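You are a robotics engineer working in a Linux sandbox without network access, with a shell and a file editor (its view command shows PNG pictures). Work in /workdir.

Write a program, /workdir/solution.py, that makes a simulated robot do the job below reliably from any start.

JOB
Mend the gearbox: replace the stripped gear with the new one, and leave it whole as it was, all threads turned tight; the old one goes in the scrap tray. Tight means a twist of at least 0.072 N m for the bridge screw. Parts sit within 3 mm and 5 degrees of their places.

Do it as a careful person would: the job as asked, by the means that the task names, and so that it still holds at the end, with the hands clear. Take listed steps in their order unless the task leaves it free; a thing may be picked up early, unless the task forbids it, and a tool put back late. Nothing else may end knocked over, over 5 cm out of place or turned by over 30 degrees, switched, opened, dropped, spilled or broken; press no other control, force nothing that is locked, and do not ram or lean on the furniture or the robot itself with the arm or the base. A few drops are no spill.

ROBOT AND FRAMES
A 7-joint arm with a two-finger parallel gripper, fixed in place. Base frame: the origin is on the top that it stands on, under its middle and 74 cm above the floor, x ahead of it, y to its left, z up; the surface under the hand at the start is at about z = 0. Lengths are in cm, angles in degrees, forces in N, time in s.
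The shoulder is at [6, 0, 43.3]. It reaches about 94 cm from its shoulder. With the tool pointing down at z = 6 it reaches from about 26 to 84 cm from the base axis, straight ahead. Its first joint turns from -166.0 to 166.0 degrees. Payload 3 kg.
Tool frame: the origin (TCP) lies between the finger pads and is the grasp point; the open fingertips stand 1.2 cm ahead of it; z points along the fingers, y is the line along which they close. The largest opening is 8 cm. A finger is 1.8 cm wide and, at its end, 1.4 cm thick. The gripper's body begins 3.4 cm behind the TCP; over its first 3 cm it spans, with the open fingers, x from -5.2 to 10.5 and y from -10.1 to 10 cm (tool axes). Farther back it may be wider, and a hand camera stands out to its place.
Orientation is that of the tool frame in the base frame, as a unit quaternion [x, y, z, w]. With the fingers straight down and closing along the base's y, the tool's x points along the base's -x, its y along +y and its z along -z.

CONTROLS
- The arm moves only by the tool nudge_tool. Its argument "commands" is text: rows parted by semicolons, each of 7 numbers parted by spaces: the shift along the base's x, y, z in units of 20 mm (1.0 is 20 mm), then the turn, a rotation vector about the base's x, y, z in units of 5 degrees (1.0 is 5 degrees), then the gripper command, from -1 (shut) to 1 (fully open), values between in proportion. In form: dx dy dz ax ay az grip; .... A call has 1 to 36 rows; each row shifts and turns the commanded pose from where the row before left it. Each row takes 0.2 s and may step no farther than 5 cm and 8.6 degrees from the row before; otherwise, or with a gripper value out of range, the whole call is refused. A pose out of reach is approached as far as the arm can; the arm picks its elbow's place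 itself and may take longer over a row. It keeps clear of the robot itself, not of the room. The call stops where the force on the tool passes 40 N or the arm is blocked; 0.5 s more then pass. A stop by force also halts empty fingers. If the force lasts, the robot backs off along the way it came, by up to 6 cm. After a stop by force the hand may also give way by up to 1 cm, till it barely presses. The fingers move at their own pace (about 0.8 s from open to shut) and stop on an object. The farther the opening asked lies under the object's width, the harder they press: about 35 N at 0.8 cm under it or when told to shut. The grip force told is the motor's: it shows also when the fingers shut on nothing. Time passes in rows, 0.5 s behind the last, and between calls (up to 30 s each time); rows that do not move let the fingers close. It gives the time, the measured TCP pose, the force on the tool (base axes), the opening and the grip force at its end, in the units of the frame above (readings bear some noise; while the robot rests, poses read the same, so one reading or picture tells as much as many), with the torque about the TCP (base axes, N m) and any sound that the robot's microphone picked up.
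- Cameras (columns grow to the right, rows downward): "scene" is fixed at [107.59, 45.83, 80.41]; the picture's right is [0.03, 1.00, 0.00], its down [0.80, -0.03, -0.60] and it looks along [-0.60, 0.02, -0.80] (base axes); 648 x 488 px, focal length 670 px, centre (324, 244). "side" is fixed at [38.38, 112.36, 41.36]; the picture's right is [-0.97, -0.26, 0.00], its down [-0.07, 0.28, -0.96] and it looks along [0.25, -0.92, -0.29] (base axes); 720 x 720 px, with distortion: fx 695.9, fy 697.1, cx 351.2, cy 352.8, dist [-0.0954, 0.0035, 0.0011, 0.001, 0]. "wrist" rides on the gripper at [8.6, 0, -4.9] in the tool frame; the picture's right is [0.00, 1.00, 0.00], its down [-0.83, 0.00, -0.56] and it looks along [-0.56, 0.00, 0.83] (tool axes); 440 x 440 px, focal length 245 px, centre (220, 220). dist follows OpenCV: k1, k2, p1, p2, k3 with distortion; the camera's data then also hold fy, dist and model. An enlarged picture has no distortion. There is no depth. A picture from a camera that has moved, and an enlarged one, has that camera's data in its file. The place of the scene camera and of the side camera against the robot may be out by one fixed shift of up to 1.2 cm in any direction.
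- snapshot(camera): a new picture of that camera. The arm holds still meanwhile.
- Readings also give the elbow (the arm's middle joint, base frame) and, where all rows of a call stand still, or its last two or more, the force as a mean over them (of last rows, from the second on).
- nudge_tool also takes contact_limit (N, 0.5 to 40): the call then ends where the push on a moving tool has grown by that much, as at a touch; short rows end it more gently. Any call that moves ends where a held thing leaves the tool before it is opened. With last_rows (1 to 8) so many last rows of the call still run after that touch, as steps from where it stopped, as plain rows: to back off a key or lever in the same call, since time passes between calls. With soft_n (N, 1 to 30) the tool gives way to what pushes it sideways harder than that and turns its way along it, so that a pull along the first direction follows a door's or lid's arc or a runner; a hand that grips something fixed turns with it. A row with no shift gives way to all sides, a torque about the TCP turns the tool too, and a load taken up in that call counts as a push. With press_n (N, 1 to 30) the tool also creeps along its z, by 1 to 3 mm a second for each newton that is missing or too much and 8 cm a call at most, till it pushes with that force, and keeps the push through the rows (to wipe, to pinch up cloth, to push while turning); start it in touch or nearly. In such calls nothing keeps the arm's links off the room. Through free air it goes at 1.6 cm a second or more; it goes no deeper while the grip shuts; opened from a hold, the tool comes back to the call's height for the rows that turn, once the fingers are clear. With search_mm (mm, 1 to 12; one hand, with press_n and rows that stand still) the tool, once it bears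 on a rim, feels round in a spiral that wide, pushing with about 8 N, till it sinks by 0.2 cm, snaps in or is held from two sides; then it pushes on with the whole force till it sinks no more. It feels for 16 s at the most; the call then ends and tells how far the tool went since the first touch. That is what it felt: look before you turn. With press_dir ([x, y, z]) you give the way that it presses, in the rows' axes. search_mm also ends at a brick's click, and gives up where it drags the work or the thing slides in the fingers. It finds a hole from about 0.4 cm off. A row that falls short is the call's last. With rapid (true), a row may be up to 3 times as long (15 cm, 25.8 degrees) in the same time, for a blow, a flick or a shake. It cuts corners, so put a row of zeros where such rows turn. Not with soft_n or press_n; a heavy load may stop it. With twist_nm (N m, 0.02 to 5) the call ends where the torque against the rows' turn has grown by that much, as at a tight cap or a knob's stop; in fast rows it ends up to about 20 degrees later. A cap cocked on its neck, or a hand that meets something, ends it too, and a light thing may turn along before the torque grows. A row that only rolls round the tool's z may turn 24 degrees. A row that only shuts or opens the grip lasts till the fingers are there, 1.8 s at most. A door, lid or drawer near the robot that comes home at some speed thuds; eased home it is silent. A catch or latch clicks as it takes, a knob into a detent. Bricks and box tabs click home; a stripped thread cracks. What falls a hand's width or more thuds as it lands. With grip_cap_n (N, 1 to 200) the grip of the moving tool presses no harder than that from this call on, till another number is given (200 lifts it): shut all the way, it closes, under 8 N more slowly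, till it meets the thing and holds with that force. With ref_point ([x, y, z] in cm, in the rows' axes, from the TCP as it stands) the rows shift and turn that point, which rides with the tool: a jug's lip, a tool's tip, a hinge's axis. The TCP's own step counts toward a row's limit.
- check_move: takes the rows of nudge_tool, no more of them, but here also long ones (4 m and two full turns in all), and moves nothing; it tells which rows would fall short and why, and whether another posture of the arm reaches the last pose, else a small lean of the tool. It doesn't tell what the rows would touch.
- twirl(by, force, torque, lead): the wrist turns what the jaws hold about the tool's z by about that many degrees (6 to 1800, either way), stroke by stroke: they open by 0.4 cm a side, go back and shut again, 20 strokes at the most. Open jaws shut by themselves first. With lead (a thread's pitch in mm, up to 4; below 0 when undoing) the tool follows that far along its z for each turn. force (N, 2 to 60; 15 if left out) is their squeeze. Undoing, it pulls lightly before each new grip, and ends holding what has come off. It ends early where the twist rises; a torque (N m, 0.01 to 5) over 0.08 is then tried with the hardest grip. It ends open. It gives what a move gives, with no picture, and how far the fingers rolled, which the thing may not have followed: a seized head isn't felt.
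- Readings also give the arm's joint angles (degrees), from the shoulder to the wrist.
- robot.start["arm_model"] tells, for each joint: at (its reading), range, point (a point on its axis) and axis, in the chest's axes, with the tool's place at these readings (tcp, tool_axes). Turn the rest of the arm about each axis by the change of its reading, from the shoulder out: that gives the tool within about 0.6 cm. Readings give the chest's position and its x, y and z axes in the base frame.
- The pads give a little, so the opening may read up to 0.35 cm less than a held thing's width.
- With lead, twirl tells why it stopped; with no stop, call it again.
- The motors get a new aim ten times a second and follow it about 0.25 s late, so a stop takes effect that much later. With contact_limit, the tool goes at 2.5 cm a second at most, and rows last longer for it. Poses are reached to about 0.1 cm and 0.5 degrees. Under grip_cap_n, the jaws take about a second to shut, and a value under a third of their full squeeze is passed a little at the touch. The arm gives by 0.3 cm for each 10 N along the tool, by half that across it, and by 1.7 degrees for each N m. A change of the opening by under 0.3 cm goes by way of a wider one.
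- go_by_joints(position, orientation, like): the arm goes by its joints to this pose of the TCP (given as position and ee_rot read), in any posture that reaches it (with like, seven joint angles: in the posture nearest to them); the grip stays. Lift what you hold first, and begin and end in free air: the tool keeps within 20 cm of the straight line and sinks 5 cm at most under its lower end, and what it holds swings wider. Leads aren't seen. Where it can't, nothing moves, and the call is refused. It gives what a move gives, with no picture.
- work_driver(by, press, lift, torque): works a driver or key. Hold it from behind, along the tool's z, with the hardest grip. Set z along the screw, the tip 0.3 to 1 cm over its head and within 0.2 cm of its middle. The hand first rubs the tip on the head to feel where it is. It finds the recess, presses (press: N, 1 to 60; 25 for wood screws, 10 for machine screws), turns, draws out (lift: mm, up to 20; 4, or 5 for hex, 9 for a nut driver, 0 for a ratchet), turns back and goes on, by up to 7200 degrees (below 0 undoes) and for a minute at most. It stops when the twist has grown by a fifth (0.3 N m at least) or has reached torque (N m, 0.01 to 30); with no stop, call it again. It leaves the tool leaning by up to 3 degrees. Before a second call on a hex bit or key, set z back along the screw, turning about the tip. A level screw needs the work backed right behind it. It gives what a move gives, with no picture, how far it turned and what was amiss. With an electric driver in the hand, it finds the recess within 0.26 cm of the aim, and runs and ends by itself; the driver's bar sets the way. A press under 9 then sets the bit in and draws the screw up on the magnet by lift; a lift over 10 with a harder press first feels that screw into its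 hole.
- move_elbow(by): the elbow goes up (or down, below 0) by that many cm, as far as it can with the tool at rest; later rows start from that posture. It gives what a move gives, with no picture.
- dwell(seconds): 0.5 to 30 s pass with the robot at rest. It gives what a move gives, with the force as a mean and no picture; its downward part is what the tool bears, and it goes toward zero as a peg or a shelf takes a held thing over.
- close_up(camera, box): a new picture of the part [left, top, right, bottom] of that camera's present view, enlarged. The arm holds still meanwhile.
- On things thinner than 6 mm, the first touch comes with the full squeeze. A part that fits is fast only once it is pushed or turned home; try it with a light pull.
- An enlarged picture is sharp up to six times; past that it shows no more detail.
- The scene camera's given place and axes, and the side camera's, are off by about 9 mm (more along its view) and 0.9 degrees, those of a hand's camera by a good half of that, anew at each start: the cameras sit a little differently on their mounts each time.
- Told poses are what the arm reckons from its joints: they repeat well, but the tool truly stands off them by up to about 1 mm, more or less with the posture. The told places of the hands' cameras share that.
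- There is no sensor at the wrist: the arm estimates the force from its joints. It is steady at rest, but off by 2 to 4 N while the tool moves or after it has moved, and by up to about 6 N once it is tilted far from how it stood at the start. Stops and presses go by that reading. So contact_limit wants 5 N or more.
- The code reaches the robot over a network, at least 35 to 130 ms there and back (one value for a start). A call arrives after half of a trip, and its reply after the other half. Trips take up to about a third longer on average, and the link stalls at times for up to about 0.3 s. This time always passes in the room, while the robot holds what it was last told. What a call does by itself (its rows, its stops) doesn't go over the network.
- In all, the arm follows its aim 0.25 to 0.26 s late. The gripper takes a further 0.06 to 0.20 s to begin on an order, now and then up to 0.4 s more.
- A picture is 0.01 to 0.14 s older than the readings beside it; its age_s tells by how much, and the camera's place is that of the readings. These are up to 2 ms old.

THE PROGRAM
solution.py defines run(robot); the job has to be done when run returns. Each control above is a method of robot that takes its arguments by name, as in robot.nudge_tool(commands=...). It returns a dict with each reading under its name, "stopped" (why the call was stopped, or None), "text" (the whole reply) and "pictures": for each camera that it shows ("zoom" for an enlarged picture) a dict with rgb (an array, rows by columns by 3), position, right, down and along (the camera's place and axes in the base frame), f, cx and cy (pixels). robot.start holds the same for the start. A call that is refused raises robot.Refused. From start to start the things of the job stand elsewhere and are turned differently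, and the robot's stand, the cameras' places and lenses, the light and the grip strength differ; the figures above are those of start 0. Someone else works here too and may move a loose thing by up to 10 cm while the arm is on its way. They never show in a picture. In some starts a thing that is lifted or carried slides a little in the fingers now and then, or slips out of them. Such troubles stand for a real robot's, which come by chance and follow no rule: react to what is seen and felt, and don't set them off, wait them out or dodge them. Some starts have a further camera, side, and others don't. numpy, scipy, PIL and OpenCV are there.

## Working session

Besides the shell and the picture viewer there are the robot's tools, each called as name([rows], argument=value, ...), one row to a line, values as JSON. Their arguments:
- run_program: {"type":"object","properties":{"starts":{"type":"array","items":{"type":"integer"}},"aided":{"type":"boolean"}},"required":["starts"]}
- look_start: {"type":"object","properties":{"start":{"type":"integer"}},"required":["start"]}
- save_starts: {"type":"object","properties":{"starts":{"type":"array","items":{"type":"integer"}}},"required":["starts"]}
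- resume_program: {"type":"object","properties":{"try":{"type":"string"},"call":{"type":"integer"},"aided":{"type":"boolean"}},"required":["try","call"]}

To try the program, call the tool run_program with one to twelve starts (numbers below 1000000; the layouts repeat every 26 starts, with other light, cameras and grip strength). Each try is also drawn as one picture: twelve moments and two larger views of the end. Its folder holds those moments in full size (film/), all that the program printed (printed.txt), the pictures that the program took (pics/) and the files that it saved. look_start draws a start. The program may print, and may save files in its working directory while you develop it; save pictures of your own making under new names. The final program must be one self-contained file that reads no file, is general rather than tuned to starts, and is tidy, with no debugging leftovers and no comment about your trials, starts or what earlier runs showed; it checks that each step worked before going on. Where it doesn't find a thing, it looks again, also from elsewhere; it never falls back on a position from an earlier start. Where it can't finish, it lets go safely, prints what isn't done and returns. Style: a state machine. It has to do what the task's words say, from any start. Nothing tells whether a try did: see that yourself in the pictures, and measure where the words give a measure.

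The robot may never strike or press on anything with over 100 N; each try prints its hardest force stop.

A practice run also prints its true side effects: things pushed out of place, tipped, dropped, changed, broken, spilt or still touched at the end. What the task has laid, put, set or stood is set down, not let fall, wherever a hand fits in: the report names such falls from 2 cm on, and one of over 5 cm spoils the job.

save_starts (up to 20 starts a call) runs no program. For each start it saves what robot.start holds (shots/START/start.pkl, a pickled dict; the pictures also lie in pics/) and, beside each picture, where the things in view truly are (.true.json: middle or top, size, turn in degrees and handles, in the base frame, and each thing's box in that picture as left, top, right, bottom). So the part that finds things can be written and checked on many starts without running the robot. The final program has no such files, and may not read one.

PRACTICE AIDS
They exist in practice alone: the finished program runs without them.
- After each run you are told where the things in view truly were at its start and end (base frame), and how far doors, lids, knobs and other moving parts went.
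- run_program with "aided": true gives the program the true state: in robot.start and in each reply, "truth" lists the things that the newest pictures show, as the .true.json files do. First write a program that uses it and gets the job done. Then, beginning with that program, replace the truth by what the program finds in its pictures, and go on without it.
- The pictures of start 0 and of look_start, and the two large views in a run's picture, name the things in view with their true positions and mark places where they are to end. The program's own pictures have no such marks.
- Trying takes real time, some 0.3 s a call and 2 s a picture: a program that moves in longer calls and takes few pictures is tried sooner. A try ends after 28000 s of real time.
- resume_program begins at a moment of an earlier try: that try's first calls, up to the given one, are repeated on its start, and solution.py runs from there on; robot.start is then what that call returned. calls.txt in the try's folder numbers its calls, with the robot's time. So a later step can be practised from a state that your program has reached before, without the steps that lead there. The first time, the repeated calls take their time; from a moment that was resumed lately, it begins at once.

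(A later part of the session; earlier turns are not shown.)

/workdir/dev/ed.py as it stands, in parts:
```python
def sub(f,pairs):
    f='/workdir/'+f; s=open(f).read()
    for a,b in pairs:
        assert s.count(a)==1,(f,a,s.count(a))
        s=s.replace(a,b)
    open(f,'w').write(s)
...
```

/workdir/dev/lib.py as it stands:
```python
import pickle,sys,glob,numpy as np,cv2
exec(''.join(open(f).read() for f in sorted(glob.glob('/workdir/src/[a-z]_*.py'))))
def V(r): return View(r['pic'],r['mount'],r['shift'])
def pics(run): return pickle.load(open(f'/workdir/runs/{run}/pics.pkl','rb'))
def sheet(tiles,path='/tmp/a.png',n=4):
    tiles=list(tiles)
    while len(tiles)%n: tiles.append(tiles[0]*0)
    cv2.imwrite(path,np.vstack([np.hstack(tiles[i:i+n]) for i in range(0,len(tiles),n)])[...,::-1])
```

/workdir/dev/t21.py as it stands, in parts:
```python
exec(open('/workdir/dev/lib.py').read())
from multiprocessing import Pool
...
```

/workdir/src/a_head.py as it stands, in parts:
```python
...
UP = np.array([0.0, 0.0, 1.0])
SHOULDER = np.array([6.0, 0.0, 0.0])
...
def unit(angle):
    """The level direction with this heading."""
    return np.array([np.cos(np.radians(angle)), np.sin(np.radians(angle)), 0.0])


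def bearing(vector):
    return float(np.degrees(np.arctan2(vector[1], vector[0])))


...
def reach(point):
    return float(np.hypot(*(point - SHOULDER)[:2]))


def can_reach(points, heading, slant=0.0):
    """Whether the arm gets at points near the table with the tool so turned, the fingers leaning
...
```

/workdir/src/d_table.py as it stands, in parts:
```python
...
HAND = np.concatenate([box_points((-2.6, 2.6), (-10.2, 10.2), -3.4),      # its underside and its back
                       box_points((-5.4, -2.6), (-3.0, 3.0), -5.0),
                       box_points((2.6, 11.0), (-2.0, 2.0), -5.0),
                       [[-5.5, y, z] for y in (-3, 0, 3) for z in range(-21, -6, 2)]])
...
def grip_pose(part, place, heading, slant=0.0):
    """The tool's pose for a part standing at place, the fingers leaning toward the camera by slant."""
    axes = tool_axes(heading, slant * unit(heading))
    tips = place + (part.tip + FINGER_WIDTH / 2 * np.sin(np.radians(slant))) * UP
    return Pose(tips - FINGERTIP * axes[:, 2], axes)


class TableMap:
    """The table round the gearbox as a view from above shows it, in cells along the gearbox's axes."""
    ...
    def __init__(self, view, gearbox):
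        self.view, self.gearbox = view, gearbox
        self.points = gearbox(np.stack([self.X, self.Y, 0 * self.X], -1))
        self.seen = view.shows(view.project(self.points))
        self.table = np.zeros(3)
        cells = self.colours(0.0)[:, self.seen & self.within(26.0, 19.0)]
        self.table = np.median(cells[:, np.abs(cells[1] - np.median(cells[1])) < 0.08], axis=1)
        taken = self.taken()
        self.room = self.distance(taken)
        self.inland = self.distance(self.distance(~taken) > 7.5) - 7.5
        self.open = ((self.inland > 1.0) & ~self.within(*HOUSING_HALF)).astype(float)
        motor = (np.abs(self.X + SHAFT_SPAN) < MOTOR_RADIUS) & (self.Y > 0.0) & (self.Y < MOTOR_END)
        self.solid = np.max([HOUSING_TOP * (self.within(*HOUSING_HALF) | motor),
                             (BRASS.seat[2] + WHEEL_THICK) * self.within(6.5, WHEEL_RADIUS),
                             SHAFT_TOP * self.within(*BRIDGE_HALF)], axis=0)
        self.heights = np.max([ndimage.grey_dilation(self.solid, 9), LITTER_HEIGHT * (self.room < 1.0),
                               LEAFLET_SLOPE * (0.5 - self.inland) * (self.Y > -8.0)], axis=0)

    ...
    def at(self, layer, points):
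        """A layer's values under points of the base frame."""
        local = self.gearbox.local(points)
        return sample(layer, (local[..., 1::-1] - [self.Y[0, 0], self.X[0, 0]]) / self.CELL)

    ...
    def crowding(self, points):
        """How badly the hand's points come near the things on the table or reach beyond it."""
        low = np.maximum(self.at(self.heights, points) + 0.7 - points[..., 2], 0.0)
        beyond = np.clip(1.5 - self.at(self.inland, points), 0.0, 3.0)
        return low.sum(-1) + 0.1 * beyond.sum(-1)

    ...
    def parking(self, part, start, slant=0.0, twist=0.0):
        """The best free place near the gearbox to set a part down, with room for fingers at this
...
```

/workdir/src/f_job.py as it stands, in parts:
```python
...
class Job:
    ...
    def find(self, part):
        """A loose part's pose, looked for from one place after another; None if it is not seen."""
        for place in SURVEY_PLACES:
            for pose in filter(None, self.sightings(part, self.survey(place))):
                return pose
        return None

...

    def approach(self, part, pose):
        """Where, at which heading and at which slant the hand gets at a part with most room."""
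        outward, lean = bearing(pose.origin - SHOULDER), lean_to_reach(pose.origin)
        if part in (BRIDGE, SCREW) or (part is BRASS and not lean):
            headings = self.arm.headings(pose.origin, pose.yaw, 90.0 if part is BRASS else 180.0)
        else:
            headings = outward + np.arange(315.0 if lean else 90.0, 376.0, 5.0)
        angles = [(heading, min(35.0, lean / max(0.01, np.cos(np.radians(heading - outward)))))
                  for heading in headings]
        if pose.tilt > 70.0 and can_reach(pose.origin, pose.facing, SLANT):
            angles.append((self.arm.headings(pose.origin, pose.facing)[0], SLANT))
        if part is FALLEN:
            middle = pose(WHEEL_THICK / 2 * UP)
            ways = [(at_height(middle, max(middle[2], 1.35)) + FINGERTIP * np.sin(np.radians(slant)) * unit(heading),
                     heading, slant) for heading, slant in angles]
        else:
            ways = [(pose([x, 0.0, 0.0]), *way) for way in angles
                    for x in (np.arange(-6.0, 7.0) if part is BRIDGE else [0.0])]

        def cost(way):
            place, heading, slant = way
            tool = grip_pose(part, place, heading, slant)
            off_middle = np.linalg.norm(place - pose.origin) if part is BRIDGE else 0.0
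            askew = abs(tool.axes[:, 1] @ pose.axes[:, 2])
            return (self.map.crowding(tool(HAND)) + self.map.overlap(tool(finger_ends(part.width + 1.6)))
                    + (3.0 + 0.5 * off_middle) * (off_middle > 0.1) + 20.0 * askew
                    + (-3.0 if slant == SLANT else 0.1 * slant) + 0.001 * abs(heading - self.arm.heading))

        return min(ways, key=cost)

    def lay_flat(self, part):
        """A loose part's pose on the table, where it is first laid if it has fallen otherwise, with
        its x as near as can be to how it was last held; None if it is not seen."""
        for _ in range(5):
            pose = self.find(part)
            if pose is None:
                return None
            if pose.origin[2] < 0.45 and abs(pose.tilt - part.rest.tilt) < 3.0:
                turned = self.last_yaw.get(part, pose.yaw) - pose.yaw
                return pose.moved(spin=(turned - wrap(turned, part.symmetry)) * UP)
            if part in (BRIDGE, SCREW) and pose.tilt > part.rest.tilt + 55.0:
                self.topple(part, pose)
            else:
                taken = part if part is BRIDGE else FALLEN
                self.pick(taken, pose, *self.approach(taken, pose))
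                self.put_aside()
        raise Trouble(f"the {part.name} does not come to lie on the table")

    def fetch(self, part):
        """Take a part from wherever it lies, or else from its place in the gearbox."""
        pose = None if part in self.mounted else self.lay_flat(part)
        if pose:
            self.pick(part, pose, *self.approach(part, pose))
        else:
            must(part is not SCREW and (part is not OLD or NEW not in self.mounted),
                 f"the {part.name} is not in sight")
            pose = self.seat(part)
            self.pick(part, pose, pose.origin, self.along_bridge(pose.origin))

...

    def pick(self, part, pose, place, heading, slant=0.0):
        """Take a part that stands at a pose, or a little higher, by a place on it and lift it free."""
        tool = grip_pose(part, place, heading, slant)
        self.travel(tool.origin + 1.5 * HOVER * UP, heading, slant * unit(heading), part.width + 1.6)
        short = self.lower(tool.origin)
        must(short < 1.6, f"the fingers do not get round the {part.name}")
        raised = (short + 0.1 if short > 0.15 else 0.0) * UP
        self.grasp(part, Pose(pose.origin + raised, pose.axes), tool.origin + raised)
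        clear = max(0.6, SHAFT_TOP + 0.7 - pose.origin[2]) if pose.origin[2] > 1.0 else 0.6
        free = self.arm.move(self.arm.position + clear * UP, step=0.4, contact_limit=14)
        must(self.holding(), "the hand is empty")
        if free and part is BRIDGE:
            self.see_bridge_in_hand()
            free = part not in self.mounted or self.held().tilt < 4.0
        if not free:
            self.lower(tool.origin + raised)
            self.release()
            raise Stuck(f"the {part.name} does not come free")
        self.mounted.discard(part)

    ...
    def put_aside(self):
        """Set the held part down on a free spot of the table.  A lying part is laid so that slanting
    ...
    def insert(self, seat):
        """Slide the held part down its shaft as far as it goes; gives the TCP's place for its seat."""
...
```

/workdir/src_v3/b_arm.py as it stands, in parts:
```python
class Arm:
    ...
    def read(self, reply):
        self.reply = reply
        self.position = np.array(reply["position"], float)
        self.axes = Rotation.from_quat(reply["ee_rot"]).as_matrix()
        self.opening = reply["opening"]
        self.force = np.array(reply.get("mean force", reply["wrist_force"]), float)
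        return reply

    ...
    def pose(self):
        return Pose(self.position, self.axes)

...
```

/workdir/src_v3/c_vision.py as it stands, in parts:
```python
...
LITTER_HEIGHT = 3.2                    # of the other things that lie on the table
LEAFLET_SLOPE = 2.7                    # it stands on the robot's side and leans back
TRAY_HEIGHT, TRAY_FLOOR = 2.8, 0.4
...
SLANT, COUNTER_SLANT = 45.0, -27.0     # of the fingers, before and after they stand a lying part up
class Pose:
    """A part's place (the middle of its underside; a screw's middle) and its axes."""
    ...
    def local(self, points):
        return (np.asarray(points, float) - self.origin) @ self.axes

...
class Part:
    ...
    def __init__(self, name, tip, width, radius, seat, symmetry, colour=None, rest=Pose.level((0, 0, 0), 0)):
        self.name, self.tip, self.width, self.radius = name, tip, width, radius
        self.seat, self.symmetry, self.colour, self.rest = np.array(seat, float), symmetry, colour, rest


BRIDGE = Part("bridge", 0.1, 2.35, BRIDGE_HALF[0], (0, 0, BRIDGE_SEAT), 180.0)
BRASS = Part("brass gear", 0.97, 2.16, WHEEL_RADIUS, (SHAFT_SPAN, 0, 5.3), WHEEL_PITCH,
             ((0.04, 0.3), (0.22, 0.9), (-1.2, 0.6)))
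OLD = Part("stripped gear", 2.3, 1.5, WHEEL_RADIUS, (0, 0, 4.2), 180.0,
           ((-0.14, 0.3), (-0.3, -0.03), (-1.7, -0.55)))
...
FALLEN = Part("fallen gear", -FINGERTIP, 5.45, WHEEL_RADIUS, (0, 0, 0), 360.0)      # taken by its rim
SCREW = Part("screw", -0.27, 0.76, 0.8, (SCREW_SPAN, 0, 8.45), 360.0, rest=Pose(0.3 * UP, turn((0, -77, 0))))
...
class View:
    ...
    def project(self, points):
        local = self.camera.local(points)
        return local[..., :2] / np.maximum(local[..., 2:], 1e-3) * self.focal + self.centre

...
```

```bash
cd /workdir && cat > /tmp/e1.py <<'EOF'
import sys; sys.path.insert(0,'/workdir/dev')
from ed import *
sub('src/d_table.py',[('''LEAFLET_SLOPE * (0.5 - self.inland) * (self.Y > -8.0)], axis=0)''','''BORDER_SLOPE * (1.0 - self.inland) * (self.Y > -8.0)], axis=0)''')])
sub('src/c_vision.py',[('''LEAFLET_SLOPE = 2.7                    # it stands on the robot's side and leans back''','''BORDER_SLOPE = 4.0                     # of the leaflet and what else stands on the robot's side''')])
EOF
python3 /tmp/e1.py; cat > dev/t22.py <<'EOF'
exec(open('/workdir/dev/lib.py').read())
import time
tiles=[]
for run in sys.argv[1:]:
    P=pics(run); ks=[k for k in P if P[k]['who'].endswith('survey/overlook/look')]
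    k=ks[min(5,len(ks)-1)]; r=P[k]; G=Pose(*r['gearbox']); m=TableMap(V(r),G); v=V(r)
    im=np.asarray(r['pic']['rgb']).copy(); im=cv2.resize(im,(660,660)); s=660/r['pic']['rgb'].shape[0]
    out=run+' '
    for part,slant,tw,col in ((FALLEN,SLANT,0,(255,0,0)),(FALLEN,SLANT,180,(255,0,255)),(FALLEN,COUNTER_SLANT,0,(0,255,0)),(BRIDGE,0,0,(0,255,255)),(BRASS,0,0,(255,255,0))):
        t=time.time(); sp=m.parking(part,bearing(G.origin-SHOULDER)+180,slant,tw)
        if sp is None: out+=' None'; continue
        p,h=sp; tool=grip_pose(part,p+(2.3*UP if part is FALLEN else 0),h,slant)
        out+=f' | {np.round(G.local(p)[:2]).tolist()} r{reach(p):.0f} h{h-bearing(p-SHOULDER):.0f} c{m.crowding(tool(HAND)):.1f} room{m.at(m.room,p[None])[0]:.1f} {time.time()-t:.1f}s'
        a=(v.project(p)*s).astype(int); b=(v.project(p+6*unit(h))*s).astype(int)
        cv2.circle(im,tuple(a.tolist()),14,col,2); cv2.line(im,tuple(a.tolist()),tuple(b.tolist()),col,2)
    print(out); cv2.putText(im,run,(4,16),0,0.6,(255,0,0),2); tiles.append(im)
sheet(tiles,n=3)
EOF
python3 dev/t22.py 046_start209 046_start205 046_start200 046_start203 046_start206 046_start207
```

```text
046_start209  | [-31.0, 6.0] r73 h291 c0.2 room5.2 0.1s | [-31.0, 6.0] r73 h291 c0.2 room5.2 0.0s | [-24.0, 2.0] r73 h234 c2.1 room5.3 0.1s | [-24.0, 2.0] r73 h254 c0.0 room5.3 0.1s | [-18.0, -1.0] r72 h159 c0.0 room5.3 0.1s
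046_start205  | [16.0, 5.0] r55 h219 c17.5 room5.0 0.0s | [-19.0, -5.0] r73 h289 c20.7 room4.2 0.0s | [17.0, 3.0] r57 h109 c3.2 room4.4 0.0s None | [15.0, 5.0] r55 h130 c0.0 room4.8 0.0s
046_start200  | [25.0, 10.0] r64 h112 c3.8 room5.5 0.1s | [25.0, 10.0] r64 h112 c3.8 room5.5 0.0s | [22.0, 6.0] r66 h226 c3.6 room5.2 0.1s | [21.0, 10.0] r62 h236 c15.3 room5.4 0.1s | [22.0, 8.0] r65 h226 c0.1 room5.4 0.1s
046_start203  | [14.0, 12.0] r48 h181 c0.1 room4.8 0.1s | [14.0, 12.0] r48 h181 c0.1 room4.8 0.1s | [15.0, 5.0] r55 h131 c0.5 room4.3 0.1s | [16.0, -9.0] r69 h180 c0.0 room5.2 0.2s | [13.0, 8.0] r51 h143 c0.1 room4.9 0.1s
046_start206  | [26.0, 15.0] r59 h90 c12.9 room4.8 0.0s | [26.0, 15.0] r59 h90 c12.9 room4.8 0.0s | [19.0, 1.0] r70 h119 c4.4 room4.9 0.0s | [20.0, -1.0] r72 h219 c0.0 room4.8 0.1s | [19.0, 2.0] r70 h119 c0.0 room5.5 0.1s
046_start207  | [-15.0, 15.0] r53 h195 c0.3 room5.2 0.1s | [-14.0, 14.0] r53 h153 c0.5 room6.5 0.1s | [-14.0, 9.0] r57 h250 c1.5 room5.3 0.1s | [-25.0, 16.0] r58 h134 c0.2 room5.8 0.1s | [-14.0, 8.0] r58 h230 c0.0 room5.0 0.1s
```

View /tmp/a.png

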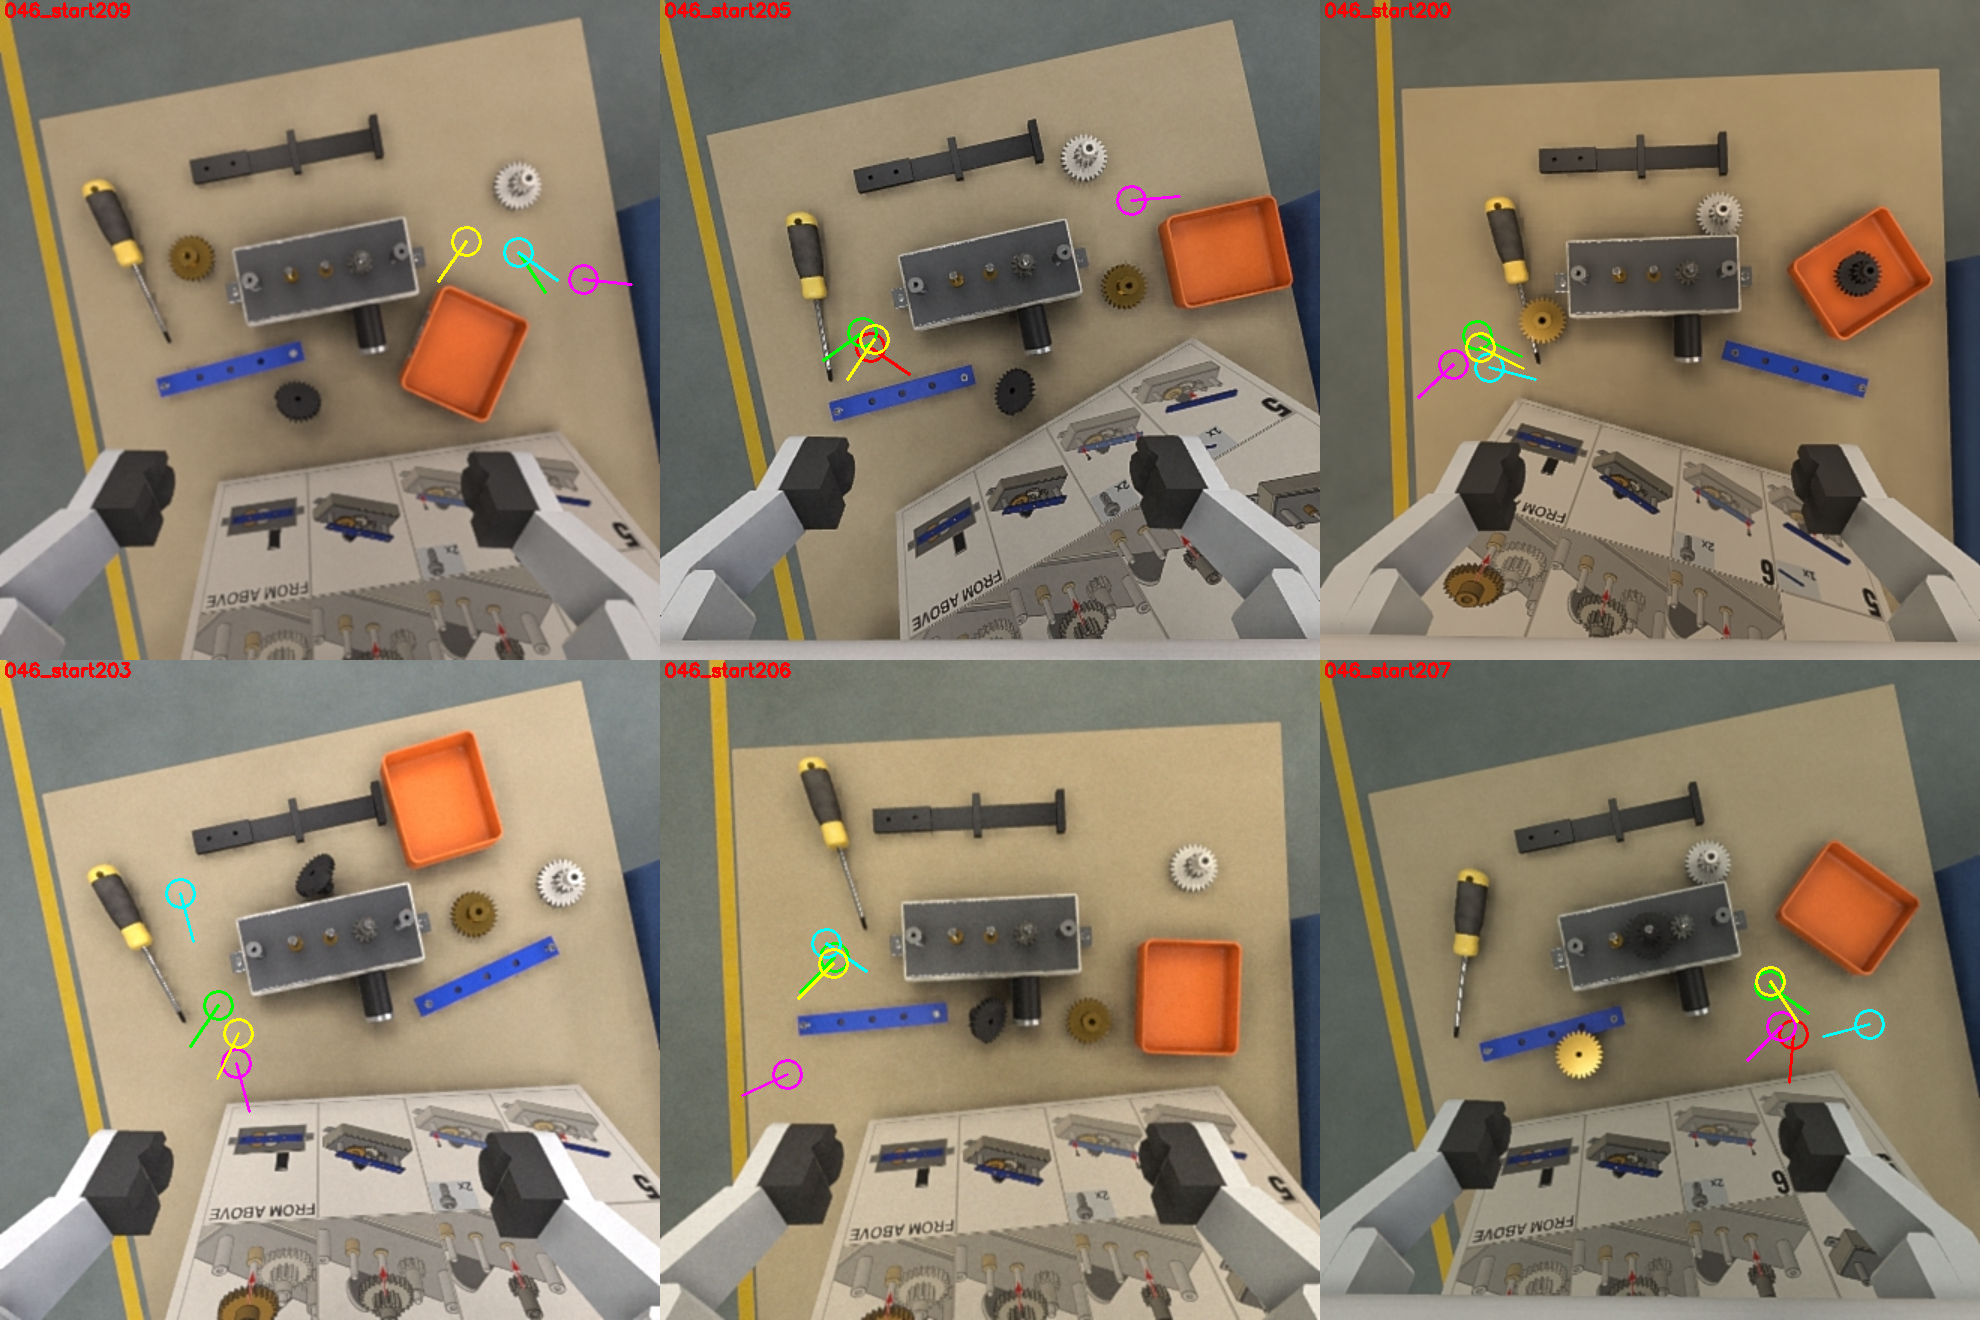

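```bash
cd /workdir && cat > /tmp/e1.py <<'EOF'
import sys; sys.path.insert(0,'/workdir/dev')
from ed import *
sub('src/c_vision.py',[('''        self.seat, self.symmetry, self.colour, self.rest = np.array(seat, float), symmetry, colour, rest
''','''        self.seat, self.symmetry, self.colour, self.rest = np.array(seat, float), symmetry, colour, rest

    def lies_flat(self, pose):
        return pose.origin[2] < 0.45 and abs(pose.tilt - self.rest.tilt) < 3.0
''')])
sub('src/f_job.py',[
('''    def approach(self, part, pose):
        """Where, at which heading and at which slant the hand gets at a part with most room."""''',
'''    def approach(self, part, pose, stand_up=False):
        """Where, at which heading and at which slant the hand gets at a part with most room.  Only
        slanting fingers can stand a lying part up."""'''),
('''        if pose.tilt > 70.0 and can_reach(''','''        if stand_up and pose.tilt > 70.0 and can_reach('''),
('''(-3.0 if slant == SLANT else 0.1 * slant)''','''(-6.0 if slant == SLANT else 0.1 * slant)'''),
('''            if pose.origin[2] < 0.45 and abs(pose.tilt - part.rest.tilt) < 3.0:
''','''            if part.lies_flat(pose):
'''),
('''                taken = part if part is BRIDGE else FALLEN
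                self.pick(taken, pose, *self.approach(taken, pose))
                self.put_aside()
''','''                self.pick_loose(part, pose)
                self.put_aside()
'''),
('''        pose = None if part in self.mounted else self.lay_flat(part)
        if pose:
            self.pick(part, pose, *self.approach(part, pose))
''','''        pose = None if part in self.mounted else self.find(part) if part is OLD else self.lay_flat(part)
        if pose:
            self.pick_loose(part, pose)
'''),
('''    def pick(self, part, pose, place''','''    def pick_loose(self, part, pose):
        taken = part if part in (BRIDGE, SCREW) or part.lies_flat(pose) else FALLEN
        self.pick(taken, pose, *self.approach(taken, pose, stand_up=part is not OLD))

    def pick(self, part, pose, place'''),
])
EOF
python3 /tmp/e1.py; ./build.sh dev
```

```text
1474 solution.py
```

run_program(starts=[212,213,214,215,216,217,218,219,220,221,222,223], aided=true)

```text
start 212: the program ran to its end; ended at 821 s after 313 calls; force stops 1, the hardest at 40 N; side effects: none; picture: runs/049_start212/film.png
truly, at the start (base frame, cm): steel pinion middle [52.9, 37.6, 5.8], turned 135.0 degrees; new gear middle [79.3, 38.5, 1.6], turned 25.0 degrees; brass gear middle [47.5, 43.0, 6.3], turned 135.0 degrees; bridge plate middle [50.2, 40.3, 7.7], turned 135.0 degrees; bridge screw middle [55.8, 34.7, 7.6], turned 135.0 degrees; bridge screw middle [44.6, 45.9, 7.6], turned 135.0 degrees; stripped gear middle [50.0, 40.1, 5.8], turned 135.0 degrees; scrap top [72.5, 26.2, 0.4], turned -50.0 degrees; leaflet middle [27.7, 24.2, 13.3], turned 139.0 degrees; scrap tray middle [72.5, 26.2, 1.4], turned -50.0 degrees; label roll middle [56.6, -21.2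, 13.5], turned 135.0 degrees
truly, at the end (base frame, cm): steel pinion middle [52.9, 37.6, 5.8], turned 135.0 degrees; new gear middle [50.2, 40.3, 5.8], turned -44.0 degrees; brass gear middle [47.5, 43.0, 6.3], turned 52.0 degrees; bridge plate middle [50.2, 40.3, 7.7], turned 135.0 degrees; bridge screw middle [55.8, 34.7, 7.6], turned 176.0 degrees; bridge screw middle [44.6, 45.9, 7.6], turned 179.0 degrees; stripped gear middle [73.0, 26.1, 2.0], turned -8.0 degrees; scrap top [72.5, 26.2, 0.4], turned -50.0 degrees; leaflet middle [27.7, 24.2, 13.3], turned 139.0 degrees; cross screwdriver middle [32.5, 57.9, 1.5], turned -127.0 degrees
fit_brass_gear: the fingers have missed the brass gear
The gearbox is mended.
t 821.0 calls 313

start 213: the program ran to its end; ended at 823 s after 307 calls; force stops 0; side effects: none; picture: runs/049_start213/film.png
truly, at the start (base frame, cm): steel pinion middle [45.8, 51.8, 5.8], turned 135.0 degrees; new gear middle [43.8, 65.3, 1.6], turned 6.0 degrees; brass gear middle [40.4, 57.1, 6.3], turned 135.0 degrees; bridge plate middle [43.1, 54.4, 7.7], turned 135.0 degrees; bridge screw middle [48.7, 48.9, 7.6], turned 135.0 degrees; bridge screw middle [37.5, 60.0, 7.6], turned 135.0 degrees; stripped gear middle [43.0, 54.3, 5.8], turned 135.0 degrees; scrap top [71.1, 46.8, 0.4], turned 23.0 degrees; leaflet middle [18.0, 31.9, 13.3], turned 123.0 degrees
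truly, at the end (base frame, cm): steel pinion middle [45.8, 51.8, 5.8], turned 135.0 degrees; new gear middle [43.1, 54.4, 5.8], turned -72.0 degrees; brass gear middle [40.5, 57.1, 6.3], turned 133.0 degrees; bridge plate middle [43.1, 54.5, 7.7], turned 135.0 degrees; bridge screw middle [48.7, 48.9, 7.6], turned -180.0 degrees; bridge screw middle [37.5, 60.0, 7.6], turned -180.0 degrees; stripped gear middle [70.1, 45.8, 2.0], turned -165.0 degrees; scrap top [71.1, 46.8, 0.4], turned 23.0 degrees; leaflet middle [18.0, 31.9, 13.3], turned 123.0 degrees
The gearbox is mended.
t 822.9 calls 307

start 214: the program ran to its end; ended at 774 s after 304 calls; force stops 1, the hardest at 40 N; side effects: none; picture: runs/049_start214/film.png
truly, at the start (base frame, cm): steel pinion middle [52.9, 37.6, 5.8], turned 135.0 degrees; new gear middle [70.8, 39.0, 1.6], turned 15.0 degrees; brass gear middle [47.5, 43.0, 6.3], turned 135.0 degrees; bridge plate middle [50.2, 40.3, 7.7], turned 135.0 degrees; bridge screw middle [55.8, 34.7, 7.6], turned 135.0 degrees; bridge screw middle [44.6, 45.9, 7.6], turned 135.0 degrees; stripped gear middle [50.0, 40.1, 5.8], turned 135.0 degrees; scrap top [65.1, 25.2, 0.4], turned 130.0 degrees; leaflet middle [24.9, 23.2, 13.3], turned 124.0 degrees; scrap tray middle [65.1, 25.2, 1.4], turned 130.0 degrees; label roll middle [56.6, -21.2, 13.5], turned 135.0 degrees
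truly, at the end (base frame, cm): steel pinion middle [52.9, 37.6, 5.8], turned 135.0 degrees; new gear middle [50.2, 40.3, 5.8], turned -73.0 degrees; brass gear middle [47.5, 43.0, 6.3], turned 135.0 degrees; bridge plate middle [50.3, 40.3, 7.7], turned 135.0 degrees; bridge screw middle [55.8, 34.7, 7.6], turned -174.0 degrees; bridge screw middle [44.6, 45.9, 7.6], turned 180.0 degrees; stripped gear middle [65.2, 24.9, 2.0], turned 133.0 degrees; scrap top [65.1, 25.2, 0.4], turned 130.0 degrees; leaflet middle [24.9, 23.2, 13.3], turned 124.0 degrees; cross screwdriver middle [36.6, 52.7, 1.5], turned -125.0 degrees; scrap tray middle [65.1, 25.2, 1.4], turned 130.0 degrees
The gearbox is mended.
t 773.9 calls 304

start 215: the program ran to its end; ended at 800 s after 310 calls; force stops 0; side effects: none; picture: runs/049_start215/film.png
truly, at the start (base frame, cm): steel pinion middle [60.0, 44.7, 5.8], turned 135.0 degrees; new gear middle [67.2, 49.1, 1.6], turned -72.0 degrees; brass gear middle [54.6, 50.1, 6.3], turned 135.0 degrees; bridge plate middle [57.3, 47.4, 7.7], turned 135.0 degrees; bridge screw middle [62.9, 41.8, 7.6], turned 135.0 degrees; bridge screw middle [51.7, 53.0, 7.6], turned 135.0 degrees; stripped gear middle [57.1, 47.2, 5.8], turned 135.0 degrees; scrap top [78.6, 37.2, 0.4], turned 135.0 degrees; leaflet middle [37.4, 26.6, 13.3], turned 137.0 degrees; cross screwdriver middle [38.4, 60.2, 1.5], turned -112.0 degrees
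truly, at the end (base frame, cm): steel pinion middle [60.0, 44.7, 5.8], turned 135.0 degrees; new gear middle [57.3, 47.4, 5.8], turned -171.0 degrees; brass gear middle [54.6, 50.1, 6.3], turned -140.0 degrees; bridge plate middle [57.3, 47.4, 7.7], turned 135.0 degrees; bridge screw middle [62.9, 41.8, 7.6], turned 113.0 degrees; bridge screw middle [51.7, 53.0, 7.6], turned -177.0 degrees; stripped gear middle [77.3, 36.1, 2.0], turned -158.0 degrees; scrap top [78.6, 37.2, 0.4], turned 135.0 degrees; leaflet middle [37.4, 26.6, 13.3], turned 137.0 degrees; cross screwdriver middle [38.4, 60.2, 1.5], turned -112.0 degrees
The gearbox is mended.
t 799.3 calls 310

start 216: the program ran to its end; ended at 787 s after 306 calls; force stops 1, the hardest at 40 N; side effects: none; picture: runs/049_start216/film.png
truly, at the start (base frame, cm): steel pinion middle [63.5, 41.2, 5.8], turned 135.0 degrees; new gear middle [78.0, 41.8, 1.6], turned 127.0 degrees; brass gear middle [58.1, 46.5, 6.3], turned 135.0 degrees; bridge plate middle [60.8, 43.8, 7.7], turned 135.0 degrees; bridge screw middle [66.4, 38.3, 7.6], turned 135.0 degrees; bridge screw middle [55.2, 49.4, 7.6], turned 135.0 degrees; stripped gear middle [60.7, 43.7, 5.8], turned 135.0 degrees; scrap top [75.3, 25.8, 0.4], turned -89.0 degrees; leaflet middle [40.7, 20.6, 13.3], turned 126.0 degrees; label roll middle [67.2, -17.7, 13.5], turned 135.0 degrees; label printer power switch middle [49.4, -29.3, 16.9], turned to 0.0 degrees (shut 0.0, open 90.0); scrap tray middle [75.3, 25.8, 1.4], turned -89.0 degrees
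truly, at the end (base frame, cm): steel pinion middle [63.5, 41.2, 5.8], turned 135.0 degrees; new gear middle [60.8, 43.8, 5.8], turned 81.0 degrees; brass gear middle [58.1, 46.5, 6.3], turned 133.0 degrees; bridge plate middle [60.8, 43.9, 7.7], turned 135.0 degrees; bridge screw middle [66.4, 38.3, 7.6], turned 117.0 degrees; bridge screw middle [55.2, 49.4, 7.6], turned -174.0 degrees; stripped gear middle [75.5, 25.4, 2.0], turned 135.0 degrees; scrap top [75.3, 25.8, 0.4], turned -89.0 degrees; leaflet middle [40.7, 20.6, 13.3], turned 126.0 degrees; scrap tray middle [75.3, 25.8, 1.4], turned -89.0 degrees
truly, parts that move: label printer power switch turns from 0 (shut) to 90 (open) degrees: 0 at the start, 0 to 0 on the way, 0 at the end
The gearbox is mended.
t 787.1 calls 306

start 217: the program ran to its end; ended at 782 s after 309 calls; force stops 0; side effects: none; picture: runs/049_start217/film.png
truly, at the start (base frame, cm): steel pinion middle [67.0, 37.6, 5.8], turned 135.0 degrees; new gear middle [69.7, 45.6, 1.6], turned -125.0 degrees; brass gear middle [61.7, 43.0, 6.3], turned 135.0 degrees; bridge plate middle [64.3, 40.3, 7.7], turned 135.0 degrees; bridge screw middle [69.9, 34.7, 7.6], turned 135.0 degrees; bridge screw middle [58.8, 45.9, 7.6], turned 135.0 degrees; stripped gear middle [64.2, 40.1, 5.8], turned 135.0 degrees; scrap top [73.1, 14.6, 0.4], turned 121.0 degrees; leaflet middle [46.9, 13.5, 13.3], turned 134.0 degrees; cross screwdriver middle [45.4, 47.6, 1.5], turned -120.0 degrees
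truly, at the end (base frame, cm): steel pinion middle [67.0, 37.6, 5.8], turned 135.0 degrees; new gear middle [64.4, 40.3, 5.8], turned 135.0 degrees; brass gear middle [61.7, 43.0, 6.3], turned -44.0 degrees; bridge plate middle [64.4, 40.3, 7.7], turned 135.0 degrees; bridge screw middle [69.9, 34.7, 7.6], turned 176.0 degrees; bridge screw middle [58.8, 45.9, 7.6], turned -175.0 degrees; stripped gear middle [73.2, 14.0, 2.0], turned 177.0 degrees; scrap top [73.1, 14.6, 0.4], turned 121.0 degrees; leaflet middle [46.9, 13.5, 13.3], turned 134.0 degrees; cross screwdriver middle [45.4, 47.6, 1.5], turned -120.0 degrees; scrap tray middle [73.1, 14.6, 1.4], turned 121.0 degrees
The gearbox is mended.
t 782.0 calls 309

start 218: the program ran to its end; ended at 788 s after 302 calls; force stops 0; side effects: none; picture: runs/049_start218/film.png
truly, at the start (base frame, cm): steel pinion middle [52.9, 30.5, 5.8], turned 135.0 degrees; new gear middle [54.4, 40.2, 1.6], turned 173.0 degrees; brass gear middle [47.5, 35.9, 6.3], turned 135.0 degrees; bridge plate middle [50.2, 33.2, 7.7], turned 135.0 degrees; bridge screw middle [55.8, 27.6, 7.6], turned 135.0 degrees; bridge screw middle [44.6, 38.8, 7.6], turned 135.0 degrees; stripped gear middle [50.0, 33.1, 5.8], turned 135.0 degrees; scrap top [56.9, 5.6, 0.4], turned 143.0 degrees; leaflet middle [27.7, 18.7, 13.3], turned 134.0 degrees; scrap tray middle [56.9, 5.6, 1.4], turned 143.0 degrees
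truly, at the end (base frame, cm): steel pinion middle [52.9, 30.5, 5.8], turned 135.0 degrees; new gear middle [50.2, 33.3, 5.8], turned 107.0 degrees; brass gear middle [47.5, 35.9, 6.3], turned 135.0 degrees; bridge plate middle [50.2, 33.3, 7.7], turned 135.0 degrees; bridge screw middle [55.8, 27.6, 7.6], turned 122.0 degrees; bridge screw middle [44.6, 38.8, 7.6], turned 178.0 degrees; stripped gear middle [57.0, 4.9, 2.0], turned 171.0 degrees; scrap top [56.9, 5.6, 0.4], turned 143.0 degrees; leaflet middle [27.7, 18.7, 13.3], turned 134.0 degrees; scrap tray middle [56.9, 5.6, 1.4], turned 143.0 degrees; cross screwdriver middle [40.6, 54.7, 1.5], turned -148.0 degrees
The gearbox is mended.
t 787.2 calls 302

start 219: the program ran to its end; ended at 482 s after 196 calls; force stops 0; side effects: none; picture: runs/049_start219/film.png
truly, at the start (base frame, cm): steel pinion middle [63.5, 34.1, 5.8], turned 135.0 degrees; new gear middle [82.6, 32.4, 1.6], turned -172.0 degrees; brass gear middle [58.1, 39.5, 6.3], turned 135.0 degrees; bridge plate middle [60.8, 36.8, 7.7], turned 135.0 degrees; bridge screw middle [66.4, 31.2, 7.6], turned 135.0 degrees; bridge screw middle [55.2, 42.4, 7.6], turned 135.0 degrees; stripped gear middle [60.7, 36.6, 5.8], turned 135.0 degrees; scrap top [62.5, 16.5, 0.4], turned 97.0 degrees; cross screwdriver middle [43.6, 49.3, 1.5], turned -157.0 degrees; leaflet middle [37.8, 10.9, 13.3], turned 130.0 degrees
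truly, at the end (base frame, cm): steel pinion middle [63.5, 34.1, 5.8], turned 135.0 degrees; new gear middle [88.1, 32.8, 1.6], turned -175.0 degrees; brass gear middle [46.0, 43.1, 1.0], turned 129.0 degrees; bridge plate middle [44.4, 35.5, 0.3], turned 159.0 degrees; bridge screw middle [51.8, 32.6, 0.8], turned 151.0 degrees; bridge screw middle [37.1, 38.4, 0.8], turned -151.0 degrees; stripped gear middle [62.5, 16.0, 2.0], turned 136.0 degrees; scrap top [62.5, 16.5, 0.4], turned 97.0 degrees; scrap tray middle [62.5, 16.5, 1.4], turned 97.0 degrees
fit_new_gear: the fingers have missed the new gear
fit_new_gear: the way is blocked
fit_new_gear: the way is blocked
fit_new_gear: the way is blocked
fit_new_gear: the way is blocked
fit_new_gear: the way is blocked
Not done: fitting the new gear, fitting the brass gear, fitting the bridge, tightening the screws
t 482.2 calls 196

start 220: the program ran to its end; ended at 771 s after 301 calls; force stops 0; side effects: none; picture: runs/049_start220/film.png
truly, at the start (base frame, cm): steel pinion middle [56.4, 48.2, 5.8], turned 135.0 degrees; new gear middle [56.6, 59.1, 1.6], turned -32.0 degrees; brass gear middle [51.1, 53.6, 6.3], turned 135.0 degrees; bridge plate middle [53.7, 50.9, 7.7], turned 135.0 degrees; bridge screw middle [59.3, 45.3, 7.6], turned 135.0 degrees; bridge screw middle [48.2, 56.5, 7.6], turned 135.0 degrees; stripped gear middle [53.6, 50.8, 5.8], turned 135.0 degrees; scrap top [70.4, 38.2, 0.4], turned 70.0 degrees; leaflet middle [31.4, 25.5, 13.3], turned 138.0 degrees; cross screwdriver middle [46.6, 68.4, 1.5], turned -132.0 degrees
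truly, at the end (base frame, cm): steel pinion middle [56.4, 48.2, 5.8], turned 135.0 degrees; new gear middle [53.8, 50.9, 5.8], turned -101.0 degrees; brass gear middle [51.1, 53.6, 6.3], turned 134.0 degrees; bridge plate middle [53.8, 51.0, 7.7], turned 135.0 degrees; bridge screw middle [59.3, 45.3, 7.6], turned 174.0 degrees; bridge screw middle [48.2, 56.5, 7.6], turned -176.0 degrees; stripped gear middle [69.4, 37.3, 2.0], turned 136.0 degrees; scrap top [70.4, 38.2, 0.4], turned 70.0 degrees; leaflet middle [31.4, 25.5, 13.3], turned 138.0 degrees; scrap tray middle [70.4, 38.2, 1.4], turned 70.0 degrees; cross screwdriver middle [46.6, 68.4, 1.5], turned -132.0 degrees
The gearbox is mended.
t 770.9 calls 301

start 221: the program ran to its end; ended at 804 s after 314 calls; force stops 0; side effects: none; picture: runs/049_start221/film.png
truly, at the start (base frame, cm): steel pinion middle [60.0, 44.7, 5.8], turned 135.0 degrees; new gear middle [59.9, 56.9, 1.6], turned 86.0 degrees; brass gear middle [54.6, 50.1, 6.3], turned 135.0 degrees; bridge plate middle [57.3, 47.4, 7.7], turned 135.0 degrees; bridge screw middle [62.9, 41.8, 7.6], turned 135.0 degrees; bridge screw middle [51.7, 53.0, 7.6], turned 135.0 degrees; stripped gear middle [57.1, 47.2, 5.8], turned 135.0 degrees; scrap top [75.4, 30.4, 0.4], turned 158.0 degrees; label roll middle [63.6, -14.1, 13.5], turned 135.0 degrees; label printer power switch middle [45.9, -25.8, 16.9], turned to 0.0 degrees (shut 0.0, open 90.0); label printer print key middle [48.3, -29.3, 16.7], slid to -0.0 (shut 0.0, open 0.2); leaflet middle [41.6, 22.7, 13.3], turned 152.0 degrees; label printer lid middle [38.9, -41.0, 23.8], turned to -0.0 degrees (shut 0.0, open 100.0)
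truly, at the end (base frame, cm): steel pinion middle [60.0, 44.7, 5.8], turned 135.0 degrees; new gear middle [57.3, 47.4, 5.8], turned -17.0 degrees; brass gear middle [54.6, 50.1, 6.3], turned -44.0 degrees; bridge plate middle [57.3, 47.4, 7.7], turned 135.0 degrees; bridge screw middle [62.9, 41.8, 7.6], turned 176.0 degrees; bridge screw middle [51.7, 53.0, 7.6], turned 98.0 degrees; stripped gear middle [74.4, 29.6, 2.0], turned 98.0 degrees; scrap top [75.4, 30.4, 0.4], turned 158.0 degrees; leaflet middle [41.6, 22.7, 13.3], turned 152.0 degrees; cross screwdriver middle [48.1, 58.5, 1.5], turned -130.0 degrees; scrap tray middle [75.4, 30.4, 1.4], turned 158.0 degrees
truly, parts that move: label printer power switch turns from 0 (shut) to 90 (open) degrees: 0 at the start, 0 to 0 on the way, 0 at the end; label printer print key slides from 0 (shut) to 2 (open) mm: -0 at the start, -0 to -0 on the way, -0 at the end; label printer lid turns from 0 (shut) to 100 (open) degrees: -0 at the start, -0 to -0 on the way, -0 at the end
The gearbox is mended.
t 803.7 calls 314

start 222: the program ran to its end; ended at 795 s after 306 calls; force stops 0; side effects: none; picture: runs/049_start222/film.png
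truly, at the start (base frame, cm): steel pinion middle [56.4, 41.2, 5.8], turned 135.0 degrees; new gear middle [40.4, 40.8, 1.6], turned -136.0 degrees; brass gear middle [51.1, 46.5, 6.3], turned 135.0 degrees; bridge plate middle [53.7, 43.8, 7.7], turned 135.0 degrees; bridge screw middle [59.3, 38.3, 7.6], turned 135.0 degrees; bridge screw middle [48.2, 49.4, 7.6], turned 135.0 degrees; stripped gear middle [53.6, 43.7, 5.8], turned 135.0 degrees; scrap top [62.3, 23.9, 0.4], turned 128.0 degrees; leaflet middle [29.1, 20.0, 13.3], turned 142.0 degrees
truly, at the end (base frame, cm): steel pinion middle [56.4, 41.1, 5.8], turned 141.0 degrees; new gear middle [53.8, 43.8, 5.8], turned -76.0 degrees; brass gear middle [51.0, 46.5, 6.3], turned -128.0 degrees; bridge plate middle [53.7, 43.9, 7.7], turned 135.0 degrees; bridge screw middle [59.3, 38.3, 7.6], turned -174.0 degrees; bridge screw middle [48.2, 49.4, 7.6], turned -173.0 degrees; stripped gear middle [62.5, 23.6, 2.0], turned 137.0 degrees; scrap top [62.3, 23.9, 0.4], turned 128.0 degrees; leaflet middle [29.1, 20.0, 13.3], turned 142.0 degrees; scrap tray middle [62.3, 23.9, 1.4], turned 128.0 degrees
The gearbox is mended.
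t 794.8 calls 306

start 223: the program ran to its end; ended at 833 s after 330 calls; force stops 0; side effects: none; picture: runs/049_start223/film.png
truly, at the start (base frame, cm): steel pinion middle [10.8, 64.0, 5.8], turned 180.0 degrees; new gear middle [17.0, 71.6, 1.6], turned 37.0 degrees; brass gear middle [3.2, 64.0, 6.3], turned 180.0 degrees; bridge plate middle [7.0, 64.0, 7.7], turned 180.0 degrees; bridge screw middle [14.9, 64.0, 7.6], turned 180.0 degrees; bridge screw middle [-0.9, 64.0, 7.6], turned 180.0 degrees; stripped gear middle [7.0, 63.8, 5.8], turned 180.0 degrees; scrap top [30.8, 72.0, 0.4], turned 112.0 degrees; leaflet middle [9.5, 40.5, 13.3], turned -173.0 degrees
truly, at the end (base frame, cm): steel pinion middle [10.8, 64.0, 5.8], turned 180.0 degrees; new gear middle [7.0, 64.0, 5.8], turned -28.0 degrees; brass gear middle [3.2, 64.0, 6.3], turned -154.0 degrees; bridge plate middle [7.0, 64.0, 7.7], turned 180.0 degrees; bridge screw middle [14.9, 64.0, 7.6], turned 152.0 degrees; bridge screw middle [-0.9, 64.0, 7.6], turned 157.0 degrees; stripped gear middle [30.7, 70.8, 2.0], turned -155.0 degrees; scrap top [30.8, 72.0, 0.4], turned 112.0 degrees; leaflet middle [10.3, 38.0, 13.3], turned -179.0 degrees
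fit_brass_gear: the fingers have missed the brass gear
The gearbox is mended.
t 832.4 calls 330
```

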